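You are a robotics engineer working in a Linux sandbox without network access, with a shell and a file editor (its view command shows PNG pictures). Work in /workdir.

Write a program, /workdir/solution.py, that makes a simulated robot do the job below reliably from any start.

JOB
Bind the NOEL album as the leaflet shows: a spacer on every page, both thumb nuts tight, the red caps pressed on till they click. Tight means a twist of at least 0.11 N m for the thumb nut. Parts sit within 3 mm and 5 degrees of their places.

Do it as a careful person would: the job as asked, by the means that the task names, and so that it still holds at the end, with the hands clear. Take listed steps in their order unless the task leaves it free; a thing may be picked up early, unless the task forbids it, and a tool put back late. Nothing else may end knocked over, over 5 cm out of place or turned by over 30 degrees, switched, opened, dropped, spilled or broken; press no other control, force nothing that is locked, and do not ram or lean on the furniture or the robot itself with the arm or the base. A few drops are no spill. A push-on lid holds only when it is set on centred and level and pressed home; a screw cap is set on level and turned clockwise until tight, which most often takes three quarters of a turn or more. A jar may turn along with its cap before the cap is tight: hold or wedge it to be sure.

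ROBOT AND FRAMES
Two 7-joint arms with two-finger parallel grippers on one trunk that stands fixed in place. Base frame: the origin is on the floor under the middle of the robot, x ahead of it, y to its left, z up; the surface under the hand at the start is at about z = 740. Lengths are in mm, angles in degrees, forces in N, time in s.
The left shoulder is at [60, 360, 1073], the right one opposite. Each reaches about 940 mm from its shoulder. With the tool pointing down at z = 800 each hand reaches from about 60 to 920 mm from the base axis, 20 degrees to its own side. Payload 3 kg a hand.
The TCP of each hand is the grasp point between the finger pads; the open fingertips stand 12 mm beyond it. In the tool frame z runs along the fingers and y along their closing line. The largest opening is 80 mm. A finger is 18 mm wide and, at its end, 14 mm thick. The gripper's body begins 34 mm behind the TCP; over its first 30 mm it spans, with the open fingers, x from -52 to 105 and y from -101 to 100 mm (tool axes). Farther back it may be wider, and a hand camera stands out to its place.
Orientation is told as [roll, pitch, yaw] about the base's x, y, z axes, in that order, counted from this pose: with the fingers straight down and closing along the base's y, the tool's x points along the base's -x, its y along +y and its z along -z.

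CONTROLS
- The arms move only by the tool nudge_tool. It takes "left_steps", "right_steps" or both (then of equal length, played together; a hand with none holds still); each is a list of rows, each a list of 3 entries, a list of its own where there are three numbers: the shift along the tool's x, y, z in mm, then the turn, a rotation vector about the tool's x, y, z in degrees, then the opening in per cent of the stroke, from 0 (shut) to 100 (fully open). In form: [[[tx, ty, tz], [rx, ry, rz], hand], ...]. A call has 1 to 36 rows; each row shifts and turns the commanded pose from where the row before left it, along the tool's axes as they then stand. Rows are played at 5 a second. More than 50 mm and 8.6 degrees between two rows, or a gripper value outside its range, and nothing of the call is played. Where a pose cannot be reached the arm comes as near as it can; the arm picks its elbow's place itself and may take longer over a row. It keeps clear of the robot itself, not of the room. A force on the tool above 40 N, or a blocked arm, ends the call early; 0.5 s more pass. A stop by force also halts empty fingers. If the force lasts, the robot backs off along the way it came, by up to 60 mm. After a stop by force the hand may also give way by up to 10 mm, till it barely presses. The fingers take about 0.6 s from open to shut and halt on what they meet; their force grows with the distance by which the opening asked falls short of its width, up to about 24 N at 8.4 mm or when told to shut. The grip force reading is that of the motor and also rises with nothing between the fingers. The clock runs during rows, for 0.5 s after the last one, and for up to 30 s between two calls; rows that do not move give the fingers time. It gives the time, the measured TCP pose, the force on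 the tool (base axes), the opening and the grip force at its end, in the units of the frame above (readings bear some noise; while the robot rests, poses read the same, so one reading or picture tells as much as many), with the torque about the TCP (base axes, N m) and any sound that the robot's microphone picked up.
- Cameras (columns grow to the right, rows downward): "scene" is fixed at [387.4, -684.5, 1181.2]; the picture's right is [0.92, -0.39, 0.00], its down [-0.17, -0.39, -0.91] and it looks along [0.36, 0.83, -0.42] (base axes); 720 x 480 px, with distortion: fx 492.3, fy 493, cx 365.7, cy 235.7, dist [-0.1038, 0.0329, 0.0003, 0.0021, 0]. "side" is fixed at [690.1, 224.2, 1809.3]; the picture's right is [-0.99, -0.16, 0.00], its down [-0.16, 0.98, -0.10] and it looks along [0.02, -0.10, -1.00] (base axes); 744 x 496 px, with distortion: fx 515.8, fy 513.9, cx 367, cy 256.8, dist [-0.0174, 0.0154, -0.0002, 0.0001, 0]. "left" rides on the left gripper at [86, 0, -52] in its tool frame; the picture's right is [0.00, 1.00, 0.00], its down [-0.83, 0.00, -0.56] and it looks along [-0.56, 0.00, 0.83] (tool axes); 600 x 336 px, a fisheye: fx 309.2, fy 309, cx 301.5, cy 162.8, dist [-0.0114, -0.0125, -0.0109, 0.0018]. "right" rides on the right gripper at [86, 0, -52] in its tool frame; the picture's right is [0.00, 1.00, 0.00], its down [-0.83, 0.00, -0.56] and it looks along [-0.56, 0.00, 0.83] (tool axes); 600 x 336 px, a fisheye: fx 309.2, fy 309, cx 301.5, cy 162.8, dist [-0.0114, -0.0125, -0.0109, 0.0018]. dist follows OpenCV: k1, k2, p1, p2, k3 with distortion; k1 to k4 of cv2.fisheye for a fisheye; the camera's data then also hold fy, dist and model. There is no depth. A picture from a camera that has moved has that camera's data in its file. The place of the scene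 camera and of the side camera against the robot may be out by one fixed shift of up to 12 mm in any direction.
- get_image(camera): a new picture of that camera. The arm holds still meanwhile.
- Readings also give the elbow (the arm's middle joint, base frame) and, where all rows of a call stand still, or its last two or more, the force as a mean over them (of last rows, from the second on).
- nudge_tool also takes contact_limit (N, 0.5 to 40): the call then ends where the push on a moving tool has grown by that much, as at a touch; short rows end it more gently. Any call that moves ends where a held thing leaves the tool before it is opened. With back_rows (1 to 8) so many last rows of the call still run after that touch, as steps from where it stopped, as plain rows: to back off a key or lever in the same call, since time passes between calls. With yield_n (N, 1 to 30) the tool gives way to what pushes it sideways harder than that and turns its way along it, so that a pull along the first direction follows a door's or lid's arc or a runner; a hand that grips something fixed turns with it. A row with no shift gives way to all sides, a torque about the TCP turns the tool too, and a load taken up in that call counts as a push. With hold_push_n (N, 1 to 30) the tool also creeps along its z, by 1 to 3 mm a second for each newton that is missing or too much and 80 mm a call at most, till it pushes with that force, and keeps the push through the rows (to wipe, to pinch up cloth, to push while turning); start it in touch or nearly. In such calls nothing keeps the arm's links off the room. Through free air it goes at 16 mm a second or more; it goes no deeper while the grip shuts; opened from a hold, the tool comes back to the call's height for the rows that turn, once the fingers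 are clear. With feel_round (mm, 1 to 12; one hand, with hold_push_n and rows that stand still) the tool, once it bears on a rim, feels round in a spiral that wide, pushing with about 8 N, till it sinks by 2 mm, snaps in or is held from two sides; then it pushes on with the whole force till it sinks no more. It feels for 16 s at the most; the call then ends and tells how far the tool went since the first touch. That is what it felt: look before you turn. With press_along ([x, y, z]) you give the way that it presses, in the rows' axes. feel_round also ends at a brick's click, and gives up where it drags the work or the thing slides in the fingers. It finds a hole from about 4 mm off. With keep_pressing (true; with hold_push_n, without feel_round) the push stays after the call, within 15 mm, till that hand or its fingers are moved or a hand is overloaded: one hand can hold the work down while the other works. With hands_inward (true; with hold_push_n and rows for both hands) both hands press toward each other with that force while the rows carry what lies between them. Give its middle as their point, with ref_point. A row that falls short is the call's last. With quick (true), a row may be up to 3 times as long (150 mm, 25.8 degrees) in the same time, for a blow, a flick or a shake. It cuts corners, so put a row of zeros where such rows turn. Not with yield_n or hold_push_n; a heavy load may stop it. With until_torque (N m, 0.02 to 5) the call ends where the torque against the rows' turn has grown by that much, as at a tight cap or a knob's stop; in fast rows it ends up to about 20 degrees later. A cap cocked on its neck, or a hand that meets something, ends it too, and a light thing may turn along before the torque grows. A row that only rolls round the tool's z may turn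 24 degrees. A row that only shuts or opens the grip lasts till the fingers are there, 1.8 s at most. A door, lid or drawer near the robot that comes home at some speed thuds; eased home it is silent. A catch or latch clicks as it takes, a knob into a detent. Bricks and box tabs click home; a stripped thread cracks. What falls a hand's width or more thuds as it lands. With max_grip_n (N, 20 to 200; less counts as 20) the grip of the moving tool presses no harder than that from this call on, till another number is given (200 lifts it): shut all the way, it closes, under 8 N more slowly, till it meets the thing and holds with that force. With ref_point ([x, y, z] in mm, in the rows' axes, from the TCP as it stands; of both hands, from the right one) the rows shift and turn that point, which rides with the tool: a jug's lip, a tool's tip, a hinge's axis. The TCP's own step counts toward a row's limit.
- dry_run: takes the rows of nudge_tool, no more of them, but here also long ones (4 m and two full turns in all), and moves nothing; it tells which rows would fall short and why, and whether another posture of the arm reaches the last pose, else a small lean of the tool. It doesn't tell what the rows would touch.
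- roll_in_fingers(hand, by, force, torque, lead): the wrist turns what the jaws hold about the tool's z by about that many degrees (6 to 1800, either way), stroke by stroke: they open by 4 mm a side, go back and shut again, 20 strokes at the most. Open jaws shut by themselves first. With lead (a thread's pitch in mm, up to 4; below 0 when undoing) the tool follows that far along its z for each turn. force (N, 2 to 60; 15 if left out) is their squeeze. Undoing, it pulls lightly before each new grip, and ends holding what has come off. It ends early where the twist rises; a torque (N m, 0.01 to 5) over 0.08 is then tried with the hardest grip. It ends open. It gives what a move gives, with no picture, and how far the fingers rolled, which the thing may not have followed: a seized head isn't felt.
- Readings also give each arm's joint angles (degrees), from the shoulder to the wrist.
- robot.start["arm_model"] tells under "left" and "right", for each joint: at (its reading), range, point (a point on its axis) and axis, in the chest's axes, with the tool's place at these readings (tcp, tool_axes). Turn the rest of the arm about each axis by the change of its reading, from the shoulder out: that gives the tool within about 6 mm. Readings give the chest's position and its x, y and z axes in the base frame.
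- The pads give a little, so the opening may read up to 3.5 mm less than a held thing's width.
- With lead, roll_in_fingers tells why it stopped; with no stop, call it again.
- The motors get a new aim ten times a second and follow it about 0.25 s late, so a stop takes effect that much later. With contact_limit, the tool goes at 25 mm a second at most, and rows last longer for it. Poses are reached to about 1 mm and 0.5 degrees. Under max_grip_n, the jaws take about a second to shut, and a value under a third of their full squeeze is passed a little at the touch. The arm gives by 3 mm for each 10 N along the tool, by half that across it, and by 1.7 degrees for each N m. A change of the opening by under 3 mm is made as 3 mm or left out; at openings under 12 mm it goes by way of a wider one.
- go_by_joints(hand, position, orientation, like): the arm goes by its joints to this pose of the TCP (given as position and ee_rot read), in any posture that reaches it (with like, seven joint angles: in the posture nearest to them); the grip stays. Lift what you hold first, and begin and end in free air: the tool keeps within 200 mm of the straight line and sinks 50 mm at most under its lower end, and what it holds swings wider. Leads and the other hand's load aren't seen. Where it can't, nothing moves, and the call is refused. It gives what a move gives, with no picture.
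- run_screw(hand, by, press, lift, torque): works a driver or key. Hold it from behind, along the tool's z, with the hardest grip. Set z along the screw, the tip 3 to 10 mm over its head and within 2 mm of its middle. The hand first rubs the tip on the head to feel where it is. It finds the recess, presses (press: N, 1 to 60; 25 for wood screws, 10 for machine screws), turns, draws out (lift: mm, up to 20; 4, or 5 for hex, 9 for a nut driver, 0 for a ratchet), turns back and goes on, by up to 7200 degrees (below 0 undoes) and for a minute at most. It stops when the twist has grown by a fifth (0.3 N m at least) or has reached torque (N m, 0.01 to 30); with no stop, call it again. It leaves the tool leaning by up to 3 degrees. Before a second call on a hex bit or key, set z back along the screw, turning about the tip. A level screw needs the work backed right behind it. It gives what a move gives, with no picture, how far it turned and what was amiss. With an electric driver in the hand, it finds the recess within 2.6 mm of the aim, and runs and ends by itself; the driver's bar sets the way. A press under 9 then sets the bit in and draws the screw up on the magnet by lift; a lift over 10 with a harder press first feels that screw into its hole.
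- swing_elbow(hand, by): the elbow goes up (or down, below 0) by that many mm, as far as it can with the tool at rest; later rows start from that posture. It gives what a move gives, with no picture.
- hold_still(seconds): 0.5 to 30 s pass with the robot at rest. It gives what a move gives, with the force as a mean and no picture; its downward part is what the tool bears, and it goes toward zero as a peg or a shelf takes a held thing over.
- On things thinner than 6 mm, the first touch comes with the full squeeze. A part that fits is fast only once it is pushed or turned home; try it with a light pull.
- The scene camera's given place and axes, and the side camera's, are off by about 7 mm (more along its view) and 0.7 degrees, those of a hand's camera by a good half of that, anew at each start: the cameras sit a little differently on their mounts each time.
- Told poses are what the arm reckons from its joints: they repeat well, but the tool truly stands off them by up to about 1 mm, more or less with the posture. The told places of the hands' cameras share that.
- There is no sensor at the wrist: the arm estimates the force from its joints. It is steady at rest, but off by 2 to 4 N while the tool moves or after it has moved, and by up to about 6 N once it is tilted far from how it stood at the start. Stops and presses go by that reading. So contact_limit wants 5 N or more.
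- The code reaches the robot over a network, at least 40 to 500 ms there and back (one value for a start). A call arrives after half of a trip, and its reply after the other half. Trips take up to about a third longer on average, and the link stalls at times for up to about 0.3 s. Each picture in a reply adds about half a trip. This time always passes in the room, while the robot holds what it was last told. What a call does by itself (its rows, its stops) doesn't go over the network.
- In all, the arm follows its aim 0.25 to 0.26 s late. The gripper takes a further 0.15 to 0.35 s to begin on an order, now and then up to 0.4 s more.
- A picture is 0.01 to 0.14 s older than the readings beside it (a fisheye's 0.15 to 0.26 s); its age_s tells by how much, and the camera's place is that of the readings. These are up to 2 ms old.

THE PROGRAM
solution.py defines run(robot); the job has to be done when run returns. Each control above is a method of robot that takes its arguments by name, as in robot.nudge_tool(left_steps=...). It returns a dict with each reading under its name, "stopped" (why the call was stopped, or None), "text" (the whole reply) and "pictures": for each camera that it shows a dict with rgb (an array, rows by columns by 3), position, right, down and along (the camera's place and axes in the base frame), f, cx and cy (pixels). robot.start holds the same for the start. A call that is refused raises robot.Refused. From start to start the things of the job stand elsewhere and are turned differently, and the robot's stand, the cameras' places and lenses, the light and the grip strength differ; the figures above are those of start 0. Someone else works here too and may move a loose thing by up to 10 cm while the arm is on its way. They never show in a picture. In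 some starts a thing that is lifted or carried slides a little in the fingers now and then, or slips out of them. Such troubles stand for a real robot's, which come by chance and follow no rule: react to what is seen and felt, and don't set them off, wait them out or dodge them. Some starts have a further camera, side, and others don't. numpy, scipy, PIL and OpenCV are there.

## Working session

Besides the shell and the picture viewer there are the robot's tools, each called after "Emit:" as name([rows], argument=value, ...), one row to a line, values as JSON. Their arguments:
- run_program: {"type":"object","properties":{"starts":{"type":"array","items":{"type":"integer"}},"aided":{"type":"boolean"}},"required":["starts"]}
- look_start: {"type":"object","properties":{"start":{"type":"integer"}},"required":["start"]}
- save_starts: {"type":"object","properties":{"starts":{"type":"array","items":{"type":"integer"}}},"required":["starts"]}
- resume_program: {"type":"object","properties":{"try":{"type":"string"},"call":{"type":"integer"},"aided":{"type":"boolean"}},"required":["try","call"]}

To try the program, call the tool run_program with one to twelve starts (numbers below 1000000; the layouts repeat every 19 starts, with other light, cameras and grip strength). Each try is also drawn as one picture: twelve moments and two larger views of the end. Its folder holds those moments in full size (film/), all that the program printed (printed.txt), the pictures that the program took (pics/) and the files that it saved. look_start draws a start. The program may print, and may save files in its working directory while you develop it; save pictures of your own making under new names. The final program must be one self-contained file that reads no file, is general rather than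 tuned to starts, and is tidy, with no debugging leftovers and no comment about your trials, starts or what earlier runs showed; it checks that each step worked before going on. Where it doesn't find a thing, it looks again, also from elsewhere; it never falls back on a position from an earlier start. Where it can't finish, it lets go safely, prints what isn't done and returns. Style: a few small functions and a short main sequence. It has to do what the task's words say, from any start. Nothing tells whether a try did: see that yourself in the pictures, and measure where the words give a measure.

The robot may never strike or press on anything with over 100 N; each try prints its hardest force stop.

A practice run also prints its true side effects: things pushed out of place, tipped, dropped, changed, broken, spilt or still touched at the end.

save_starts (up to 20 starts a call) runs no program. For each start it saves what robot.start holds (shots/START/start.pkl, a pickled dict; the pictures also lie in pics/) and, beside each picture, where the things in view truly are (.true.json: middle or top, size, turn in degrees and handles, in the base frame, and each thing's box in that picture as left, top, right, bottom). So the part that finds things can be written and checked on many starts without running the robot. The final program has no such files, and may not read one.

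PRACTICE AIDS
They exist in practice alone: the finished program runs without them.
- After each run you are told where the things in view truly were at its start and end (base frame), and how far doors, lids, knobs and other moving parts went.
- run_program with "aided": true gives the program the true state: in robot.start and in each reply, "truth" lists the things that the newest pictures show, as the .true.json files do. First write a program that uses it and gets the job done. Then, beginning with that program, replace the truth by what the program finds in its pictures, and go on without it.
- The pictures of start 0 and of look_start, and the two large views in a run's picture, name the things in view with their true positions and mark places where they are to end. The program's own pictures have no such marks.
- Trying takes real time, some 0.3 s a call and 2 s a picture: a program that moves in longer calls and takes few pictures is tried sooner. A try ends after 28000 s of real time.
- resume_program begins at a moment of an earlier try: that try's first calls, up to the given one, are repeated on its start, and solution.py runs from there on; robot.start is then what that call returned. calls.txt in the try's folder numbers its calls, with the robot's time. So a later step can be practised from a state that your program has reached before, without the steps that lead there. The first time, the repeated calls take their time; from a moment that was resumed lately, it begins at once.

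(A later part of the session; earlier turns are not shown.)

```bash
cd /workdir && cat build.sh && wc -l src/*.py && cat src/x6.py && cat src/z_dev.py
```

```text
#!/bin/bash
# build.sh [dev|final] [extra files]
cd /workdir; m=$1; shift
if [ "$m" = final ]; then cat src/[a-h]_*.py > solution.py; else cat src/[a-h]_*.py src/z_dev.py "$@" > solution.py; fi
python3 -c "exec(compile(open('solution.py').read(),'solution.py','exec'))" && wc -l solution.py
   298 src/a_geom.py
   242 src/b_vision.py
    36 src/base0.py
   235 src/c_hand.py
   184 src/d_bench.py
    94 src/d_measure.py
    11 src/e1.py
    43 src/e2.py
    23 src/e3.py
     8 src/e4.py
    75 src/e5.py
    29 src/e6.py
   176 src/e_plan.py
   510 src/f_job.py
    24 src/x1.py
    83 src/x2.py
    15 src/x3.py
     7 src/x4.py
    11 src/x5.py
     1 src/x6.py
     4 src/x7.py
     1 src/y_states.py
   130 src/z_dev.py
  2240 total
DROP.update(p=0.25, left=4)


# ---- development harness
import pickle, time, traceback, sys
np.set_printoptions(precision=2, suppress=True, linewidth=200)
DEV = dict(n=0, calls=0, t0=time.time(), job=None)
def desc(T): return None if T is None else np.r_[T[:3, 3], lean_and_yaw(T)[0][:2], lean_and_yaw(T)[1]]
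import builtins
def log(*a):
    with open('log.txt', 'a') as f: builtins.print(f"[{DEV['calls']}]", *a, file=f)
def print(*a): log(*a); builtins.print(f"[{DEV['calls']}]", *[str(x)[:300] for x in a])
class Proxy:
    def __init__(s, robot): s._r = robot; s.start = robot.start; s.Refused = robot.Refused
    def __getattr__(s, name):
        f = getattr(s._r, name)
        def call(**k):
            r = f(**k); DEV['calls'] += 1; DEV['time'] = r.get('time', DEV.get('time'))
            if r.get('truth'): DEV.setdefault('truth', []).append((DEV['calls'], name, r['truth']))
            if r.get('stopped'): log('  stop', str(r['stopped'])[:110])
            for line in r['text'].splitlines():
                if any(w in line.lower() for w in ('sound', 'click', 'thud', 'crack', 'heard')): log('  SOUND', line[:150])
            return r
        return call
_look = Hand.look
def look(h):
    v = _look(h); DEV['n'] += 1; who = sys._getframe(1).f_code.co_name
    job = DEV['job']
    if who != 'calibrate' or 0:
        pickle.dump(dict(lens=v.lens, camera=v.camera, tool=v.tool, width=h.width, held=job and job.held, load=job and job.load and job.load.name,
                         poses=job and job.bench and [(p.name, p.pose) for p in job.bench.flats + job.bench.knobs + [job.bench.board]]), open(f"{DEV['n']:03d}_{who}.pkl", 'wb'))
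    return v
Hand.look = look
_fit = fit
def fit(view, model, pose, reach, doubt):
    r = _fit(view, model, pose, reach, doubt); who = sys._getframe(1).f_code.co_name
    if who not in ('find_flats', 'fit_flat', 'measure_knob', 'measure_pinned', '<listcomp>', '<genexpr>') and not DEV.get('quiet'): log(f"  #{DEV['n']} {who}", six_of(inv(pose) @ r[0]), round(r[1], 2))
    return r
_trace = trace
def trace(view, part, pose, *a):
    r = _trace(view, part, pose, *a); log(f"  #{DEV['n']} trace", six_of(inv(pose) @ r[0])[[0, 1, 2, 5]], round(float(r[1]), 2)); return r
def freeze(job):
    def enc(o):
        if isinstance(o, (Job, Bench, Hand, Flat, Knob)):
            if id(o) not in ids:
                ids[id(o)] = len(ids); table[ids[id(o)]] = (type(o).__name__, {k: enc(v) for k, v in vars(o).items() if k not in ('robot', 'reply')})
            return ('@', ids[id(o)])
        if isinstance(o, list): return [enc(x) for x in o]
        return o
    ids, table = {}, {}
    enc(job); pickle.dump((table, DEV['n']), open(f"state_{DEV['calls']}.pkl", 'wb'))
def thaw(robot):
    import base64, zlib
    states = pickle.loads(zlib.decompress(base64.b64decode(STATES)))
    miss = lambda st: min(norm(carry(d['pose'], CAMERA) - (robot.start['pictures'][d['name']]['position'] if d['name'] in robot.start['pictures'] else 9999)) if 'left_position' not in robot.start else norm(d['pose'][:3, 3] - robot.start[d['name'] + '_position']) + abs(st[2] - robot.start['time']) for c, d in st[1][0].values() if c == 'Hand')
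    path, (table, DEV['n']), _ = min(states, key=miss); DEV['calls'] = int(path.split('_')[-1][:-4]); log('thaw', path, list(robot.start)[:5])
    objs = {i: object.__new__(globals()[c]) for i, (c, _) in table.items()}
    def dec(o):
        if isinstance(o, tuple) and len(o) == 2 and isinstance(o[0], str) and o[0] == '@': return objs[o[1]]
        if isinstance(o, list): return [dec(x) for x in o]
        return o
    for i, (c, d) in table.items():
        vars(objs[i]).update({k: dec(v) for k, v in d.items()})
        if c in ('Job', 'Hand'): objs[i].robot = robot
        if c == 'Hand': vars(objs[i]).setdefault('bias', np.zeros(3)); vars(objs[i]).setdefault('clicks', 0)
        if c == 'Bench': vars(objs[i]).setdefault('bumps', [])
    DEV['job'] = objs[0]
    return objs[0]
_mk = measure_knob
def measure_knob(view, knob, rough, bench):
    r = _mk(view, knob, rough, bench); log(f"  #{DEV['n']} knob", knob.name, desc(r), 'was', rough[:3, 3]); return r
def traced(name, state=False):
    f = getattr(Job, name)
    def g(job, *a, **k):
        DEV['job'] = job
        if state: freeze(job)
        log(name, *[x.name for x in a if hasattr(x, 'name')], *([job.hand.name] if job.hand else []), f"t={DEV.get('time')} real={time.time() - DEV['t0']:.0f}" if state else '')
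        return f(job, *a, **k)
    setattr(Job, name, g)
for _n in ('survey', 'stack', 'screw', 'press', 'label', 'finish'):
    if hasattr(Job, _n): traced(_n, True)
def _wrap(cls, name, show):
    f = getattr(cls, name)
    def g(o, *a, **k):
        r = f(o, *a, **k); log('  ' + name, *show(o, r, *a)); return r
    setattr(cls, name, g)
_wrap(Hand, 'screw', lambda h, r, axis, angle: (angle, 'stall', r and r[:18], 'F', h.force))
_wrap(Hand, 'push', lambda h, r, f: (h.pose[:3, 3], 'F', h.force, 'clicks', h.clicks))
_wrap(Job, 'gauge', lambda j, r, k, spot, *a: (round(r, 2), 'off', six_of(inv(j.bench.cover.pose @ frame(spot)) @ k.pose)[:2]))
_wrap(Job, 'set_on', lambda j, r, *a: (six_of(inv(j.bench.cover.pose @ frame(a[1][:3, 3])) @ j.hand.pose @ j.held)[:3],))
_wrap(Job, 'touch', lambda j, r, *a: (round(r, 2),))
_wrap(Job, 'follow_board', lambda j, r: (desc(j.bench.board.pose),))
_play = Hand.play
def pushlog(h, poses, **o):
    r = _play(h, poses, **o)
    if sys._getframe(1).f_code.co_name == 'push': log('    pushing', h.pose[:3, 3], h.force)
    return r
Hand.play = pushlog
_locate = Job.locate
def locate(job, part, near=None):
    lost = part.pose is None; _locate(job, part, near)
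    if lost: log('  located', part.name, desc(part.pose), 'near', near)
Job.locate = locate
DROP = dict(p=0.0, left=0)
_go = Job.go
def go(job, goal):
    h = job.hand
    if job.load is None or DROP['left'] <= 0 or RNG.random() > DROP['p']: return _go(job, goal)
    DROP['left'] -= 1; play = h.play
    def broken(poses, **o):
        poses = [h.pose] + list(poses); k = int(RNG.integers(1, len(poses)))
        sixes = [six_of(inv(a) @ b).round(3).tolist() for a, b in zip(poses, poses[1:])][:k + 1][:36]
        h.read(h.robot.nudge_tool(**{h.name + '_steps': [[s[:3], s[3:], 0 if i < k - 1 else min(100, (job.load.width + 6) / 0.8)] for i, s in enumerate(sixes)]}))
        del h.play; h.grip(min(80, job.load.width + 8)); h.grip(0); log('  INJECTED DROP', job.load.name, 'row', k, 'of', len(poses), desc(h.pose @ job.held))
        raise Trouble('injected drop')
    h.play = broken
    _go(job, goal)
Job.go = go
for _n in ('pick', 'put', 'thread', 'recover', 'tap', 'drag'):
    if hasattr(Job, _n): traced(_n)
_run = run
def run(robot):
    global RNG
    RNG = np.random.default_rng(int(abs(robot.start.get('left_position', [1, 1])[1]) * 1000))
    try:
        (globals().get('experiment') or _run)(Proxy(robot))
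    except Exception:
        log(traceback.format_exc()); builtins.print(traceback.format_exc()[-400:])
    if DEV['job']: freeze(DEV['job'])
    if DEV.get('truth'): pickle.dump(DEV['truth'], open('truth.pkl', 'wb'))
    log('END', DEV.get('time'), round(time.time() - DEV['t0']))
```

```bash
cd /workdir && cat src/a_geom.py src/b_vision.py src/c_hand.py
```

```text
"""Bind the NOEL album. Lengths are in mm, angles in degrees, poses are 4x4 matrices."""
import contextlib
import copy
import functools
import itertools
from dataclasses import dataclass

import cv2
import numpy as np
from scipy import ndimage, optimize
from scipy.spatial.transform import Rotation

inv, norm = np.linalg.inv, np.linalg.norm


class Trouble(Exception):
    """A step did not go as planned."""


# ------------------------------------------------------------------ poses

def shift(x=0.0, y=0.0, z=0.0):
    pose = np.eye(4)
    pose[:3, 3] = x, y, z
    return pose


def spin(x=0.0, y=0.0, z=0.0):
    pose = np.eye(4)
    pose[:3, :3] = Rotation.from_rotvec([x, y, z], degrees=True).as_matrix()
    return pose


def step(six):
    return shift(*six[:3]) @ spin(*six[3:])


def six_of(pose):
    return np.r_[pose[:3, 3], Rotation.from_matrix(pose[:3, :3]).as_rotvec(degrees=True)]


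def frame(point, yaw=0.0):
    return shift(*point) @ spin(z=yaw)


def carry(pose, points):
    return np.asarray(points, float) @ pose[:3, :3].T + pose[:3, 3]


def about(point, turn):
    """The motion that applies a turn about a fixed point."""
    return shift(*point) @ turn @ shift(*-np.asarray(point))


def lean_and_yaw(pose):
    """Split an orientation into spin(*lean) @ spin(z=yaw), with a level lean vector."""
    axis = np.cross([0, 0, 1], pose[:3, 2])
    lean = axis / (norm(axis) + 1e-12) * tilt_of(pose)
    level = spin(*-lean) @ pose
    return lean, np.degrees(np.arctan2(level[1, 0], level[0, 0]))


def tilt_of(pose):
    return np.degrees(np.arccos(np.clip(pose[2, 2], -1, 1)))


def yaw_of(pose):
    return np.degrees(np.arctan2(pose[1, 0], pose[0, 0]))


def levelled(pose):
    return frame(pose[:3, 3], yaw_of(pose))


def wrap(angle):
    return (angle + 180) % 360 - 180


DOWN = spin(y=180)  # turns a frame with z up into a tool frame that points down


# ------------------------------------------------------------------ the kit

BOARD_TOP, TABLE_TOP = 746.0, 740.0  # each hand shifts its heights so that these hold
BOARD_SIZE, GRID = (840, 300), 25.4
REST = 7.0            # height of the rests on which the flat parts are laid out
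PITCH = 21.0          # half the distance between two holes, posts or brads
POST, BRAD = 35.5, 7.0  # their heights
STUD, LEAD = 6.0, 0.8   # how far the posts stand out of the front cover; the lead of their thread
PLAY = 1.0            # how far a hole can lie off its post
BRADS = (32.0, 74.0)  # how far the brads stand from the front cover's holes
PEGS = ((355, -117), (305, -117), (330, -74), (280, -74))  # on the board, from its middle
BLUE, WHITE, DARK = (81, 94, 101), (240, 238, 228), (25, 28, 30)


@dataclass(eq=False)
class Flat:
    """A flat part. Its origin is on its top face between the holes; x runs to the free end."""
    name: str
    ends: tuple
    half: float
    thick: float
    colour: tuple
    corner: float = 4.0
    holes: tuple = ((0, -PITCH), (0, PITCH))
    photo: tuple = None
    raised: tuple = ()
    pattern: np.ndarray = None
    pose: np.ndarray = None
    fallen: bool = False

    @property
    def middle(self):
        return sum(self.ends) / 2

    @property
    def centre(self):
        return carry(self.pose, [self.middle, 0, 0])

    @property
    def width(self):
        return 2 * self.half

    @property
    def extent(self):
        return self.ends, (-self.half, self.half), (-self.thick, 0)

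    def boxes(self):
        """Boxes that cover the part, each as x from, x to, y from, y to and top."""
        return [(*self.ends, -self.half, self.half, 0), *self.raised]


@dataclass(eq=False)
class Knob:
    """A nut or a cap. Its origin is at its mouth; z runs to the closed end."""
    name: str
    radius: float
    height: float
    hues: tuple  # from and to of log(red / green), and of log(red / blue)
    pose: np.ndarray = None
    fallen: bool = False
    fast: bool = False  # it has caught its thread or clicked

    @property
    def centre(self):
        return carry(self.pose, [0, 0, self.height / 2])

    @property
    def width(self):
        return 2 * self.radius

    @property
    def extent(self):
        return (-self.radius, self.radius), (-self.radius, self.radius), (0, self.height)

    @property
    def upright(self):
        return tilt_of(self.pose) < 20

    def discord(self, colours):
        """How far the colours of some pixels are from its own."""
        logs = np.log(colours + 10)
        hues = np.percentile(logs[:, :1] - logs[:, 1:], 65, axis=0)
        return norm(hues - np.clip(hues, *np.transpose(self.hues)))

    def posed(self, point, yaw, tilt, clear=0.0):
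        """Its pose over a point of the floor, with the closed end tilted toward yaw."""
        rise = self.height / 2 * abs(np.cos(np.radians(tilt))) + self.radius * np.sin(np.radians(tilt))
        return frame(point, yaw) @ shift(z=rise + clear) @ spin(y=tilt) @ shift(z=-self.height / 2)


def page(letter, length, colour):
    photo = (18, length - 46)
    return Flat(f"page {letter}", (-12, length - 12), 30, 3, colour, photo=photo, raised=[(*photo, -22, 22, 3)])


def make_kit():
    jig = [(4, 34, -41, 41, 1), (174, 204, -41, 41, 1), (-23, 231, -13, 13, 1)]
    posts = [(-3, 3, y - 3, y + 3, POST) for y in (-PITCH, PITCH)]
    back = Flat("back cover", (-12, 220), 30, 2.5, (175, 70, 75), corner=0.1, holes=(), raised=jig + posts)
    pages = [page("L", 228, (65, 135, 80)), page("E", 196, (215, 135, 135)),
             page("O", 164, (115, 165, 210)), page("N", 132, (215, 175, 80))]
    spacers = [Flat("spacer", (-12, 12), 30, 3.5, (220, 190, 140)) for _ in pages]
    cover = Flat("front cover", (-12, 88), 30, 3, (220, 212, 208), raised=[(x - 3, x + 3, -3, 3, BRAD) for x in BRADS])
    label = Flat("label", (-29, 29), 14, 2, (215, 185, 100), corner=9,
                 holes=((-PITCH, 0), (PITCH, 0)))
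    return back, pages, spacers, cover, label


def ring(centre, radius, z, count):
    """Points and tangents of a level circle."""
    a = (np.arange(count) + 0.5) * 2 * np.pi / count
    return np.c_[centre[0] + radius * np.cos(a), centre[1] + radius * np.sin(a), np.full(count, z),
                 -np.sin(a), np.cos(a), np.zeros(count)]


def line(a, b, spacing=2.0):
    a, b = np.array(a, float), np.array(b, float)
    count = max(1, int(norm(b - a) / spacing))
    points = a + np.outer((np.arange(count) + 0.5) / count, b - a)
    return np.c_[points, np.tile((b - a) / norm(b - a), (count, 1))]


def outline(ends, half, corner, z):
    """Points and tangents of a rounded rectangle, anticlockwise."""
    (x0, x1), y, r = ends, half, corner
    pieces = [line((x0 + r, -y, z), (x1 - r, -y, z)), line((x1, r - y, z), (x1, y - r, z)),
              line((x1 - r, y, z), (x0 + r, y, z)), line((x0, y - r, z), (x0, r - y, z))]
    count = int(r * 0.8)
    if count:
        for k, centre in enumerate([(x1 - r, y - r), (x0 + r, y - r), (x0 + r, r - y), (x1 - r, r - y)]):
            pieces.append(ring(centre, r, z, 4 * count)[k * count:(k + 1) * count])
    return np.vstack(pieces)


def facing(edges, eye):
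    """Those edge points of an anticlockwise outline whose wall the eye sees."""
    outward = np.c_[edges[:, 4], -edges[:, 3]]
    return edges[(outward * (eye[:2] - edges[:, :2])).sum(1) > 0]


def flanks(centre, radius, z0, z1, eye, spacing=1.0):
    """The two lines along which an upright cylinder stands out against its background."""
    to_eye = eye[:2] - centre
    a = np.arctan2(to_eye[1], to_eye[0])
    b = np.arccos(min(1.0, radius / norm(to_eye)))
    feet = [centre + radius * np.array([np.cos(c), np.sin(c)]) for c in (a - b, a + b)]
    return np.vstack([line((*foot, z0), (*foot, z1), spacing) for foot in feet])


def flat_edges(part, eye):
    """The edges of a flat part as seen from eye (in its frame), as rows of point and tangent."""
    pieces = [outline(part.ends, part.half, part.corner, 0),
              facing(outline(part.ends, part.half, part.corner, -part.thick), eye)]
    pieces += [ring(hole, 2.9, 0, 24) for hole in part.holes]
    if part.photo:
        pieces += [outline(part.photo, 22, 0.1, 3), facing(outline(part.photo, 22, 0.1, 0), eye)]
    if part.name == "label":
        pieces += [outline((-13.5, 13.5), 10.5, 1.5, 0)]
    if part.name == "back cover":
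        pieces += [post_edges(eye, 2)]
    if part.name == "front cover":
        pieces += [piece for x in BRADS for piece in (flanks(np.array([x, 0]), 2.2, 0.5, BRAD - 1, eye), ring((x, 0), 1.6, BRAD, 12))]
    return np.vstack(pieces)


def post_edges(eye, bottom):
    pieces = []
    for post in np.array([[0, -PITCH], [0, PITCH]]):
        tip = ring(post, 1.6, POST, 12)
        pieces += [flanks(post, 2.5, bottom, POST - 1.5, eye), facing(tip, 2 * np.r_[post, 0] - eye)]
    return np.vstack(pieces)


def knob_edges(knob, eye):
    r, h, axis, bevel = knob.radius, knob.height, np.zeros(2), 0.14 * knob.radius
    pieces = [flanks(axis, r, 1, h - bevel, eye), facing(ring(axis, r, h - bevel, 40), eye)]
    if eye[2] > h:
        pieces += [ring(axis, r - bevel, h, 48)]
    if eye[2] < 0:
        pieces += [ring(axis, r - 0.3, 0, 48), ring(axis, 2.7, 0, 16)]
    else:
        pieces += [facing(ring(axis, r, 0.3, 24), eye)]
    return np.vstack(pieces)


def edges_of(part):
    return lambda eye: (knob_edges if isinstance(part, Knob) else flat_edges)(part, eye)


def sketch(part, res, rim):
    """A rough picture of a flat part on the board, from above; rows run along its x."""
    fine = 4
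    size = np.ceil(np.array([part.ends[1] - part.ends[0] + 2 * rim, 2 * (part.half + rim)]) / res).astype(int)
    x, y = [(np.arange(n * fine) - (n * fine - 1) / 2) * res / fine for n in size]
    x, y = np.meshgrid(x + part.middle, y, indexing="ij")

    def box(x0, x1, y0, y1):
        return (x > x0) & (x < x1) & (y > y0) & (y < y1)

    picture = np.full(x.shape + (3,), BLUE, np.float32)
    picture[box(*part.ends, -part.half, part.half)] = part.colour
    if part.photo:
        x0, x1 = part.photo
        picture[box(x0, x1, -22, 22)] = WHITE
        picture[box(x0 + 1.5, x1 - 1.5, -20.5, 20.5)] = 150, 120, 70
        picture[box(x0 + 1.5, x1 - 1.5, -20.5, -9)] = 85, 70, 60
        picture[box(x1 + 5, x1 + 30, -20, 20)] = (np.array(part.colour) + WHITE) / 2
    if part.name == "label":
        picture[box(-13.5, 13.5, -10.5, 10.5)] = WHITE
        picture[np.hypot(x, y) < 7.5] = 220, 150, 150
    if part.name == "back cover":
        x, y = np.abs(x - part.middle), np.abs(y)
        picture[box(71, 101, 30.5, 40.5) | box(116.5, 126.5, -1, 13.5)] = 225, 180, 115
    for hole in part.holes:
        picture[np.hypot(x - hole[0], y - hole[1]) < 3] = DARK
    return cv2.resize(picture, tuple(size[::-1]), interpolation=cv2.INTER_AREA)


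# ------------------------------------------------------------------ seeing

class View:
    """A picture of a hand camera, with the poses of that camera and of its tool."""

    def __init__(self, picture, camera, tool, width):
        self.lens = picture
        self.rgb = picture["rgb"].astype(np.float32)
        self.camera, self.tool, self.gradients = camera, tool, {}
        rows, columns = self.rgb.shape[:2]
        self.clear = np.zeros((rows, columns), np.uint8)
        cv2.circle(self.clear, (columns // 2, rows // 2), int(1.02 * picture["f"]), 1, -1)
        self.clear[:2] = self.clear[-2:] = self.clear[:, :2] = self.clear[:, -2:] = 0
        for side in (-1, 1):
            for xs, ys, zs in (((-10, 10), (-0.5, 15.5), (-9, 13)), ((-13, 13), (7, 29), (-45, -8))):
                self.hide(tool, xs, side * np.add(ys, width / 2), zs)

    def hide(self, pose, xs, ys, zs):
        """Leave out what a box covers."""
        points = list(itertools.product(np.linspace(*xs, 8), np.linspace(*ys, 4), zs))
        cv2.fillConvexPoly(self.clear, cv2.convexHull(self.project(carry(pose, points)).astype(np.int32)), 0)

    def without(self, boxes):
        """A copy that leaves out what some boxes cover, each given as a pose and its extent."""
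        view = copy.copy(self)
        view.clear = self.clear.copy()
        for pose, extent in boxes:
            view.hide(pose, *extent)
        return view

    def bend(self, angle):
        return angle * (1 + sum(k * angle ** (2 * i + 2) for i, k in enumerate(self.lens["dist"])))

    def project(self, points, camera=None):
        q = carry(inv(self.camera if camera is None else camera), points)
        r = np.hypot(q[..., 0], q[..., 1]) + 1e-9
        scale = self.bend(np.minimum(np.arctan2(r, q[..., 2]), 1.3)) / r
        return np.stack([self.lens["f"] * scale * q[..., 0] + self.lens["cx"],
                         self.lens["fy"] * scale * q[..., 1] + self.lens["cy"]], -1)

    def onto(self, pixels, height):
        """The points at a height that these pixels show."""
        xy = (np.asarray(pixels, float) - [self.lens["cx"], self.lens["cy"]]) / [self.lens["f"], self.lens["fy"]]
        bent = angle = norm(xy, axis=-1, keepdims=True) + 1e-9
        for _ in range(6):
            angle = angle * bent / self.bend(angle)
        rays = np.concatenate([xy / bent * np.sin(angle), np.cos(angle)], -1) @ self.camera[:3, :3].T
        return self.camera[:3, 3] + rays * (height - self.camera[2, 3]) / rays[..., 2:]

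    def sample(self, image, pixels, how=cv2.INTER_LINEAR):
        pixels = pixels.astype(np.float32)
        return cv2.remap(image, pixels[..., 0], pixels[..., 1], how)

    def sees(self, pixels):
        return self.sample(self.clear, np.atleast_3d(pixels.T).T, cv2.INTER_NEAREST).reshape(pixels.shape[:-1]) > 0

    def plan(self, pose, half, res):
        """The picture laid onto the xy plane of pose: image, where it is valid, and its points."""
        x, y = np.meshgrid(*[np.arange(-int(h / res), int(h / res) + 1) * res for h in half], indexing="ij")
        points = carry(pose, np.stack([x, y, 0 * x], -1))
        pixels = self.project(points)
        spread = res * self.lens["f"] / abs(self.camera[2, 3] - pose[2, 3])
        rgb = cv2.GaussianBlur(self.rgb, (0, 0), 0.35 * spread) if spread > 1.5 else self.rgb
        return self.sample(rgb, pixels), self.sees(pixels), points

    def eye(self, pose):
        return carry(inv(pose), self.camera[:3, 3])

    def contrast(self, blur):
        """Colour gradients along columns and rows, relative to the brightness nearby."""
        if blur not in self.gradients:
            smooth = cv2.GaussianBlur(self.rgb, (0, 0), blur)
            level = cv2.GaussianBlur(self.rgb.mean(2), (0, 0), 5)[..., None] + 25
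            self.gradients[blur] = [np.gradient(smooth, axis=axis) / level for axis in (1, 0)]
        return self.gradients[blur]


def edge_pixels(view, edges, pose):
    """Where edge points lie in the picture, and their normals there."""
    pixels = view.project(carry(pose, edges[:, :3]))
    along = view.project(carry(pose, edges[:, :3] + 0.1 * edges[:, 3:])) - pixels
    along /= norm(along, axis=1, keepdims=True) + 1e-9
    return pixels, along[:, ::-1] * [1, -1]
< truncated lines 383-494 >
...        cv2.circle(likeness, (j, i), int(20 / res), -1, -1)
                x, y = (np.array([i, j]) + middle - (size - 1) / 2) * res
                found.append((best, frame(centre, yaw) @ shift(x, y) @ spin(z=flip)))
    kept = []
    for likeness, pose in sorted(found, key=lambda f: -f[0]):
        if all(norm(pose[:2, 3] - other[:2, 3]) > 22 for _, other in kept):
            kept.append((likeness, pose))
        if len(kept) == count:
            break
    return [(likeness, pose @ shift(-part.middle)) for likeness, pose in kept]


def tints(view, part, pose, rim=0.0):
    """The fine changes of colour on a flat part's face and a rim round it, at 0.5 mm a cell."""
    half = np.ptp(part.ends) / 2 - 2 + rim, part.half - 2 + rim
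    image, valid, _ = view.plan(pose @ shift(part.middle), half, 0.5)
    valid = ndimage.binary_erosion(valid, iterations=3, border_value=1)[..., None].astype(np.float32)
    tint = np.diff(np.log(image + 10), axis=2) * valid
    fine, broad = (ndimage.gaussian_filter(tint, (s, s, 0)) / (ndimage.gaussian_filter(valid, (s, s, 0)) + 1e-6) for s in (1.2, 6))
    return np.tanh((fine - broad) / 0.06) * valid


def trace(view, part, pose, reach, depth=0.0):
    """The pose within reach at which a flat part's pattern best matches the picture, and how well."""
    middle = shift(part.middle)
    stages = [(reach, [spin(z=turn) for turn in np.arange(-reach, reach + 1, 2) / 2]),
              (2 + depth, [shift(z=z) for z in np.arange(-depth, depth + 0.1, 0.25)]),
              (2, [spin(z=turn) for turn in np.linspace(-0.6, 0.6, 5)])]
    for rim, changes in stages:
        poses = [pose @ middle @ change @ inv(middle) for change in changes]
        scores = np.array([cv2.matchTemplate(tints(view, part, p, rim), part.pattern, cv2.TM_CCOEFF_NORMED) for p in poses])
        best = scores.max((1, 2)).argmax()
        peak = np.maximum(scores[best] - 0.9 * scores.max(), 0) + 1e-12
        pose = poses[best] @ shift(*np.array(ndimage.center_of_mass(peak)) / 2 - rim)
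    return pose, scores.max()


def roundness(image):
    """How much of a circle of edges, as wide as a nut or cap, lies round each cell of a plan at 1 mm a cell."""
    gx, gy = np.gradient(cv2.GaussianBlur(np.log(image + 15), (0, 0), 0.9), axis=(0, 1))
    arcs = []
    for x, y in ring((0, 0), 1, 0, 24)[:12, :2].tolist():
        strength = np.maximum(norm(gx * x + gy * y, axis=2) - norm(gy * x - gx * y, axis=2), 0)
        strength /= strength + 0.015
        arcs += [np.max([np.roll(strength, (round(r * x), round(r * y)), (0, 1)) for r in radii], 0)
                 for radii in ((6.5, 7.5, 8.5), (-6.5, -7.5, -8.5))]
    return cv2.GaussianBlur(np.mean(arcs, 0), (0, 0), 0.8)

# ------------------------------------------------------------------ the hands

ARM, WRIST, OFFSET = 719.4, 207.0, 88.0  # shoulder to wrist; wrist to TCP along and across the tool
FINGER = 12.0                            # the fingertips stand this far beyond the TCP
CAMERA = (86.2, 0, -51.6)                # the camera's place on the tool


class Hand:
    """One arm with its gripper and its camera."""

    def __init__(self, robot, name):
        self.robot, self.name = robot, name
        self.side = 1 if name == "left" else -1
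        self.shoulder = np.add(robot.start["chest position"], robot.start["arm_model"][name]["point"][0])
        self.mount, self.gains, self.rise, self.bias = np.eye(4), np.ones(3), 0.0, np.zeros(3)
        self.opening, self.parked, self.clicks = 80.0, False, 0
        self.read(robot.start)

    def read(self, reply):
        self.reply = reply
        pose = shift(*reply[self.name + "_position"])
        pose[:3, :3] = Rotation.from_euler("xyz", reply[self.name + "_ee_rot"], degrees=True).as_matrix()
        self.pose = shift(*self.bias + [0, 0, self.rise]) @ pose @ DOWN
        self.width = reply[self.name + "_width"]
        self.force = np.array(reply[self.name + "_force"])
        self.clicks += any(sound in reply["text"] for sound in ("snap", "click"))
        return reply["stopped"]

    def look(self):
        """Take a picture, and bring the tool's reading into line with the camera's."""
        picture = self.robot.get_image(camera=self.name)["pictures"][self.name]
        camera = shift(*np.add(picture["position"], [0, 0, self.rise]))
        camera[:3, :3] = Rotation.from_matrix(np.c_[picture["right"], picture["down"], picture["along"]]).as_matrix()
        miss = camera[:3, 3] - carry(self.pose, CAMERA)
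        self.bias, self.pose = self.bias + miss, shift(*miss) @ self.pose
        picture = {**picture, "rgb": np.minimum(picture["rgb"] * self.gains, 255).astype(np.uint8)}
        return View(picture, camera @ self.mount, self.pose, self.width)

    def heading(self, point):
        """The direction from the shoulder to a point."""
        return np.degrees(np.arctan2(point[1] - self.shoulder[1], point[0] - self.shoulder[0]))

    def twist(self, pose):
        """How far the last joint stands from the middle of its range, which is 164 either way."""
        return wrap(lean_and_yaw(pose @ DOWN)[1] - self.heading(pose[:3, 3]) + 45 * self.side)

    def slack(self, pose):
        """By how much the arm is longer than this pose needs."""
        to_shoulder = self.shoulder + [0, 0, self.rise] - carry(pose, [0, 0, -WRIST])
        along = to_shoulder @ pose[:3, 2]
        return ARM - np.hypot(along, np.sqrt(to_shoulder @ to_shoulder - along ** 2) - OFFSET)

    def can(self, pose, leeway=0.0):
        return self.slack(pose) >= 6 - 2 * leeway and abs(self.twist(pose)) <= 156 + 4 * leeway

    def leaning(self, pose, pivot=None, most=12.0):
        """The pose, leant about the pivot toward the shoulder as far as the arm's length asks."""
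        pivot = pose[:3, 3] if pivot is None else pivot
        axis = carry(spin(z=self.heading(pivot)), [0, -1, 0])
        for angle in np.arange(0, most + 0.1, 0.25):
            leant = about(pivot, spin(*axis * angle)) @ pose
            if self.slack(leant) >= 6:
                break
        return leant

    def path(self, start, goal, pace):
        """Poses on a straight line, turning the way that the wrist allows."""
        (lean0, yaw0), (lean1, _) = lean_and_yaw(start @ DOWN), lean_and_yaw(goal @ DOWN)
        turn = (self.twist(goal) + self.heading(goal[:3, 3])) - (self.twist(start) + self.heading(start[:3, 3]))
        way = goal[:3, 3] - start[:3, 3]
        count = int(np.ceil(max(norm(way) / pace, np.hypot(turn, norm(lean1 - lean0)) / 7.5, 1e-6)))
        shares = np.arange(1, count + 1) / count
        if count > 2:
            shares = np.r_[0.4 / count, shares[:-1], 1 - 0.4 / count, 1]
        return [shift(*start[:3, 3] + s * way) @ spin(*lean0 + s * (lean1 - lean0)) @ spin(z=yaw0 + s * turn) @ DOWN
                for s in shares]

    def play(self, poses, **options):
        """Run through the poses. Gives the reason if that ended early."""
        poses = [self.pose] + list(poses)
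        sixes = [six_of(inv(a) @ b).round(3).tolist() for a, b in zip(poses, poses[1:])]
        rows = [[six[:3], six[3:], self.opening / 0.8] for six in sixes]
        for i in range(0, len(rows), 36):
            if self.read(self.robot.nudge_tool(**{self.name + "_steps": rows[i:i + 36]}, **options)):
                break
        return self.reply["stopped"]

    def move(self, *goals, pace=40.0, rest=0):
        poses = [self.pose]
        for goal in goals:
            poses += self.path(poses[-1], goal, pace)
        if self.play(poses[1:] + poses[-1:] * rest):
            raise Trouble(self.reply["stopped"])
        if norm(self.pose[:3, 3] - poses[-1][:3, 3]) > 8:
            raise Trouble(f"the {self.name} hand fell short of its goal")

    def feel(self, goal, limit=8.0, pace=4.0, rest=2):
        """Move slowly toward the goal. Tells whether something was touched on the way."""
        poses = self.path(self.pose, goal, pace)
        return bool(self.play(poses + poses[-1:] * rest, contact_limit=limit))

    def lift(self, height, pace=12.0):
        self.move(shift(z=height) @ self.pose, pace=pace, rest=2)

    def travel(self, goal, height):
        """Go to the goal by way of a height, and come to rest there."""
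        way = [shift(z=height - pose[2, 3]) @ pose for pose in (self.pose, goal) if pose[2, 3] < height - 1]
        self.move(*way, goal, rest=2)

    def settle(self, point, target, within=0.4):
        """Shift until a point that rides with the tool stands at the target, or something is in the way."""
        before = np.inf
        for _ in range(4):
            miss = target - carry(self.pose, point)
            if (norm(miss[:2]) < within and abs(miss[2]) < 2 * within) or norm(miss) > max(1.2, 0.8 * before):
                break
            self.move(shift(*miss) @ self.pose, rest=1)
            before = norm(miss)

    def grip(self, opening):
        self.opening = float(np.clip(opening, 0, 80))
        self.play([self.pose])

    def holds(self, part):
        return -4 < self.width - part.width < 2

    def bearing(self, depth):
        """The shift with which the tool bears straight down; under load the arm also gives outward."""
        return shift(*depth * carry(spin(z=self.heading(self.pose[:3, 3])), [-0.5, 0, -1]))

    def push(self, force):
        """Press straight down until something clicks or the force is reached, and ease off. Tells whether it clicked."""
        start, clicks, asked = self.pose[:3, 3], self.clicks, np.zeros(3)
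        for _ in range(18):
            change = shift(*(start - self.pose[:3, 3]) * [0.5, 0.5, 0]) @ self.bearing(2)
            asked += change[:3, 3]
            if self.play([change @ self.pose] * 3):
                raise Trouble(self.reply["stopped"])
            if self.clicks > clicks or self.force[2] > force:
                break
        strain = asked + (start - self.pose[:3, 3]) * [0, 0, 1]
        self.play([shift(*-share * strain) @ self.pose for share in (0.25, 0.5, 0.75, 1, 1)])
        return self.clicks > clicks

    def screw(self, axis, angle, **options):
        """Turn clockwise down a thread, bearing lightly on it. Tells whether the turn ended early."""
        self.play([self.bearing(1.1) @ self.pose] * 3)
        return self.play([axis @ shift(z=-LEAD * a / 360) @ spin(z=-a) @ inv(axis) @ self.pose
                          for a in np.arange(7.5, angle + 1, 7.5)], **options)

    def park(self):
        if not self.parked:
            self.travel(frame((560, 420 * self.side, 900), -30 * self.side) @ DOWN, 850)
        self.parked = True


@functools.cache
def underside(width, opening):
    """Points of the hand that face the table, for the fingers' sweep from an opening to a width."""
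    def patch(xs, ys, z, spacing):
        return list(itertools.product(*[np.linspace(*r, int(np.ptp(r) / spacing) + 2) for r in (xs, ys)], [z]))

    points = patch((-9, 9), (width / 2, opening / 2 + 14), FINGER, 3) + patch((-13, 13), (width / 2 + 7, opening / 2 + 29), -8, 5)
    points += patch((-30, 30), (0, 100), -34, 7) + patch((-52, -30), (0, 40), -41, 7)
    points += patch((30, 93), (0, 30), -45, 7) + patch((110, 110), (0, 30), -69, 7)
    return np.vstack([points, np.multiply(points, [1, -1, 1])])


def find_board(views):
    """The middle of the board, which is bluer and darker than the table round it, turned along its length."""
    votes = weights = 0
    for view in views:
        image, valid, points = view.plan(frame((750, 0, BOARD_TOP)), (400, 800), 4)
        merit = 2 * blueness(image) - np.log(image.mean(2) + 8)
        merit = np.clip((merit - np.percentile(merit[valid], 30)) / np.ptp(np.percentile(merit[valid], [30, 90])), 0, 1)
        weight = valid / norm(points - view.camera[:3, 3], axis=2) ** 2
        votes, weights = votes + weight * (merit - 0.4), weights + weight
    best = []
    for yaw in range(-135, -44, 3):
        inner, whole, outer = (cv2.fillConvexPoly(np.zeros((261, 261), np.float32), cv2.boxPoints(
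            ((130, 130), np.add(BOARD_SIZE[::-1], rim) / 4, -yaw)).round().astype(np.int32), 1) for rim in (-60, 0, 60))
        kernel = 2 * whole - inner - outer + 0.2 * whole
        score = cv2.filter2D((votes / (weights + 1e-12)).astype(np.float32), -1, kernel, borderType=cv2.BORDER_CONSTANT)
        best.append((score.max(), tuple(points.reshape(-1, 3)[score.argmax()]), yaw))
    return frame(*max(best)[1:])


def calibrate(hand, spot):
    """Find the camera's true seat on the hand, and the board's height, from the grid around spot."""
    sightings, lattice, guess = [], spot, np.zeros(12)

    def misses(x):
        return np.concatenate([(view.project(carry(lattice @ step(x[6:]), nodes), view.camera @ step(x[:6])) - pixels).ravel()
                               for view, nodes, pixels in sightings] + [x * [0.1, 0.1, 0.1, 1, 1, 1, 0, 0, 0.02, 3, 3, 0]])

    for turn, pitch in ((0, 0), (45, 25), (90, 0), (135, -10), (170, 25)):
        goal = frame(spot[:3, 3] + [0, 0, 85], hand.heading(spot[:3, 3]) - hand.side * turn) @ spin(y=pitch) @ DOWN
        hand.travel(goal, 830)
        if not sightings:
            hand.gains = hand.gains * colour_gains(hand.look(), spot)
        told = hand.look()
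        view = View(told.lens, told.camera @ step(guess[:6]), told.tool, hand.width)
        points = crossings(view, lattice @ step(guess[6:]))
        if len(points) < 8:
            continue
        if not sightings:
            lattice = first_lattice(view, points, lattice)
        pixels = view.project(points)
        local = carry(inv(lattice @ step(guess[6:])), view.onto(pixels, (lattice @ step(guess[6:]))[2, 3]))
        phase = np.angle(np.exp(2j * np.pi * local / GRID).mean(0)) * GRID / (2 * np.pi)
        sightings.append((told, np.round((local - phase) / GRID) * GRID * [1, 1, 0], pixels))
        result = optimize.least_squares(misses, guess, loss="cauchy", f_scale=0.7)
        guess = result.x
    if len(sightings) < 4 or np.median(np.abs(result.fun)) > 0.6:
        raise Trouble(f"the {hand.name} camera could not be calibrated")
    hand.mount = hand.mount @ step(guess[:6])
    hand.rise += BOARD_TOP - (lattice @ step(guess[6:]))[2, 3]
    hand.read(hand.reply)
    return yaw_of(lattice @ step(guess[6:]))


def first_lattice(view, points, rough):
    """The grid's height, direction and one of its crossings, from the steps between crossings."""
    steps = (points[:, None] - points)[..., :2].reshape(-1, 2)
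    steps = steps[np.abs(norm(steps, axis=1) / GRID - 1) < 0.22]
    if len(steps) < 8:
        raise Trouble("the board's grid is not in view")
    eye = view.camera[:3, 3]
    points = eye + (points - eye) * GRID / np.median(norm(steps, axis=1))
    yaw = yaw_of(rough) + np.median(wrap(4 * (np.degrees(np.arctan2(steps[:, 1], steps[:, 0])) - yaw_of(rough)))) / 4
    pose = frame(points.mean(0), yaw)
    phase = np.angle(np.exp(2j * np.pi * carry(inv(pose), points) / GRID).mean(0))
    return pose @ shift(*phase[:2] * GRID / (2 * np.pi))
```

```bash
cd /workdir && sed -n 80,200p src/b_vision.py
```

```text
    """Where edge points lie in the picture, and their normals there."""
    pixels = view.project(carry(pose, edges[:, :3]))
    along = view.project(carry(pose, edges[:, :3] + 0.1 * edges[:, 3:])) - pixels
    along /= norm(along, axis=1, keepdims=True) + 1e-9
    return pixels, along[:, ::-1] * [1, -1]


def edge_strength(view, contrast, pixels, normals):
    """The colour step across the normals, less a part of the step along them."""
    gu, gv = (view.sample(g, pixels) for g in contrast)
    nu, nv = normals[..., :1], normals[..., 1:]
    return np.maximum(norm(gu * nu + gv * nv, axis=-1) - 0.7 * norm(gu * nv - gv * nu, axis=-1), 0)


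def search(view, model, pose, reach, count=5):
    """Of the poses within reach (six bounds, in the part's axes), those most backed by edges."""
    edges = model(view.eye(pose))
    pixels, normals = edge_pixels(view, edges, pose)
    near = view.sees(pixels)
    if near.sum() < 12:
        return [pose]
    keep = np.flatnonzero(near)[::1 + near.sum() // 260]
    points, normals, contrast = edges[keep, :3], normals[keep], view.contrast(1.5)
    grain = 3.0 * norm(view.eye(pose)) / view.lens["f"]
    strides = [grain] * 3 + [np.degrees(grain / np.percentile(norm(points, axis=1), 70))] * 3
    axes = [np.linspace(-r, r, 2 * int(np.ceil(r / s)) + 1) for r, s in zip(reach, strides)]
    shifts, scores = np.array(list(itertools.product(*axes[:3]))), []
    for turn in itertools.product(*axes[3:]):
        pixels = view.project(carry(pose, carry(spin(*turn), points) + shifts[:, None]))
        strength = edge_strength(view, contrast, pixels, normals) * view.sees(pixels)
        scores.append((strength / (strength + 0.03)).mean(1))
    scores = np.array(scores).T.reshape([len(axis) for axis in axes])
    tops = np.argwhere(scores == ndimage.maximum_filter(scores, 3))
    tops = tops[np.argsort(-scores[tuple(tops.T)])[:count]]
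    return [pose @ step([axis[i] for axis, i in zip(axes, top)]) for top in tops]


def refine(views, model, pose, doubt):
    """Pull a pose onto the edges nearby. Gives it with the share of the edges that agree."""
    start, offsets = pose, np.arange(-7, 7.1, 0.25)
    contrasts = [view.contrast(0.9) for view in views]
    prior = np.diag(1 / np.square(doubt))
    for blur in (2.5, 1.8, 1.2, 0.8, 0.6):
        slopes, peaks = [], []
        for view, contrast in zip(views, contrasts):
            edges = model(view.eye(pose))
            edges = edges[view.sees(view.project(carry(pose, edges[:, :3])))]
            if len(edges) < 12:
                return start, 0.0
            pixels, normals = edge_pixels(view, edges, pose)
            moved = [view.project(carry(pose @ step(d), edges[:, :3])) - pixels for d in 0.01 * np.eye(6)]
            slopes.append(np.stack([(m * normals).sum(1) for m in moved], 1) / 0.01)
            s = edge_strength(view, contrast, pixels[:, None] + offsets[:, None] * normals[:, None], normals[:, None])
            s = ndimage.gaussian_filter1d(s, 1.5, axis=1)
            peaks.append((s == ndimage.maximum_filter1d(s, 7, axis=1)) * s ** 2 / (s ** 2 + 0.025 ** 2))
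        slopes, peaks, change = np.vstack(slopes), np.vstack(peaks), np.zeros(6)
        for _ in range(8):
            pull = peaks * np.exp(-0.5 * ((offsets - (slopes @ change)[:, None]) / blur) ** 2)
            total = pull.sum(1)
            weight, target = total / (total + 0.25), pull @ offsets / (total + 1e-9)
            change = np.linalg.solve(slopes.T @ (weight[:, None] * slopes) / 4 + prior,
                                     slopes.T @ (weight * target) / 4 - prior @ six_of(inv(start) @ pose))
        pose = pose @ step(change)
    agree = peaks * np.exp(-0.5 * (offsets - (slopes @ change)[:, None]) ** 2)
    return pose, float(agree.max(1).mean())


def fit(view, model, pose, reach, doubt):
    return max((refine([view], model, guess, doubt) for guess in search(view, model, pose, reach)),
               key=lambda result: result[1])


def blueness(image):
    return np.log((image[..., 2] + 8) / (image[..., 0] + 8))


def colour_gains(view, pose):
    """The gains that take a camera's colour cast off the board, which fills most of the plan round pose."""
    image, valid, _ = view.plan(pose, (110, 110), 2)
    colours = image[valid][np.argsort(blueness(image[valid]))]
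    gains = BLUE / np.median(colours[len(colours) * 3 // 5:len(colours) * 4 // 5], 0)
    return gains / gains.mean()


def crossings(view, pose):
    """Points near pose where two lines of the board's grid cross; pose gives their direction."""
    res = 0.5
    image, valid, points = view.plan(pose, (110, 110), res)
    grey = np.log(image.sum(2) + 10)
    across = -ndimage.gaussian_filter(grey, (1.6, 8), order=(2, 0))
    along = -ndimage.gaussian_filter(grey, (8, 1.6), order=(0, 2))
    bare = ndimage.minimum_filter(valid & (blueness(cv2.blur(image, (5, 5))) > 0.05), 25, mode="constant")
    both = np.minimum(across, along)
    found = []
    for i, j in np.argwhere((both == ndimage.maximum_filter(both, 31)) & (both > 0.003) & bare):
        peak = [(a - c) / (2 * (a - 2 * b + c) - 1e-9) for a, b, c in (across[i - 1:i + 2, j], along[i, j - 1:j + 2])]
        if max(np.abs(peak)) < 1.5:
            found.append(points[i, j] + pose[:3, :2] @ peak * res)
    return np.array(found).reshape(-1, 3)


def match(view, part, centre, yaws, count):
    """Rough poses of a flat part near centre, best first, with their likeness to its sketch."""
    res = 2.0 if part.photo or not part.holes else 1.5
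    template = cv2.GaussianBlur(sketch(part, res, 7 if part.holes else 14), (0, 0), 0.7)
    image, valid, points = view.plan(frame(centre), (290, 290), res)
    image[~valid] = np.median(image[valid], 0) if valid.any() else 0
    size, middle = image.shape[0], (np.array(template.shape[:2]) - 1) / 2
    found = []
    for yaw in yaws:
        turn = cv2.getRotationMatrix2D(((size - 1) / 2,) * 2, -yaw, 1)
        turned = cv2.warpAffine(image, turn, (size, size), borderMode=cv2.BORDER_REPLICATE)
        for flip in (0, 180):
            likeness = cv2.matchTemplate(turned, template[::-1, ::-1].copy() if flip else template, cv2.TM_CCOEFF_NORMED)
            for _ in range(count + 1):
                _, best, _, (j, i) = cv2.minMaxLoc(likeness)
                cv2.circle(likeness, (j, i), int(20 / res), -1, -1)
                x, y = (np.array([i, j]) + middle - (size - 1) / 2) * res
                found.append((best, frame(centre, yaw) @ shift(x, y) @ spin(z=flip)))
    kept = []
    for likeness, pose in sorted(found, key=lambda f: -f[0]):
```

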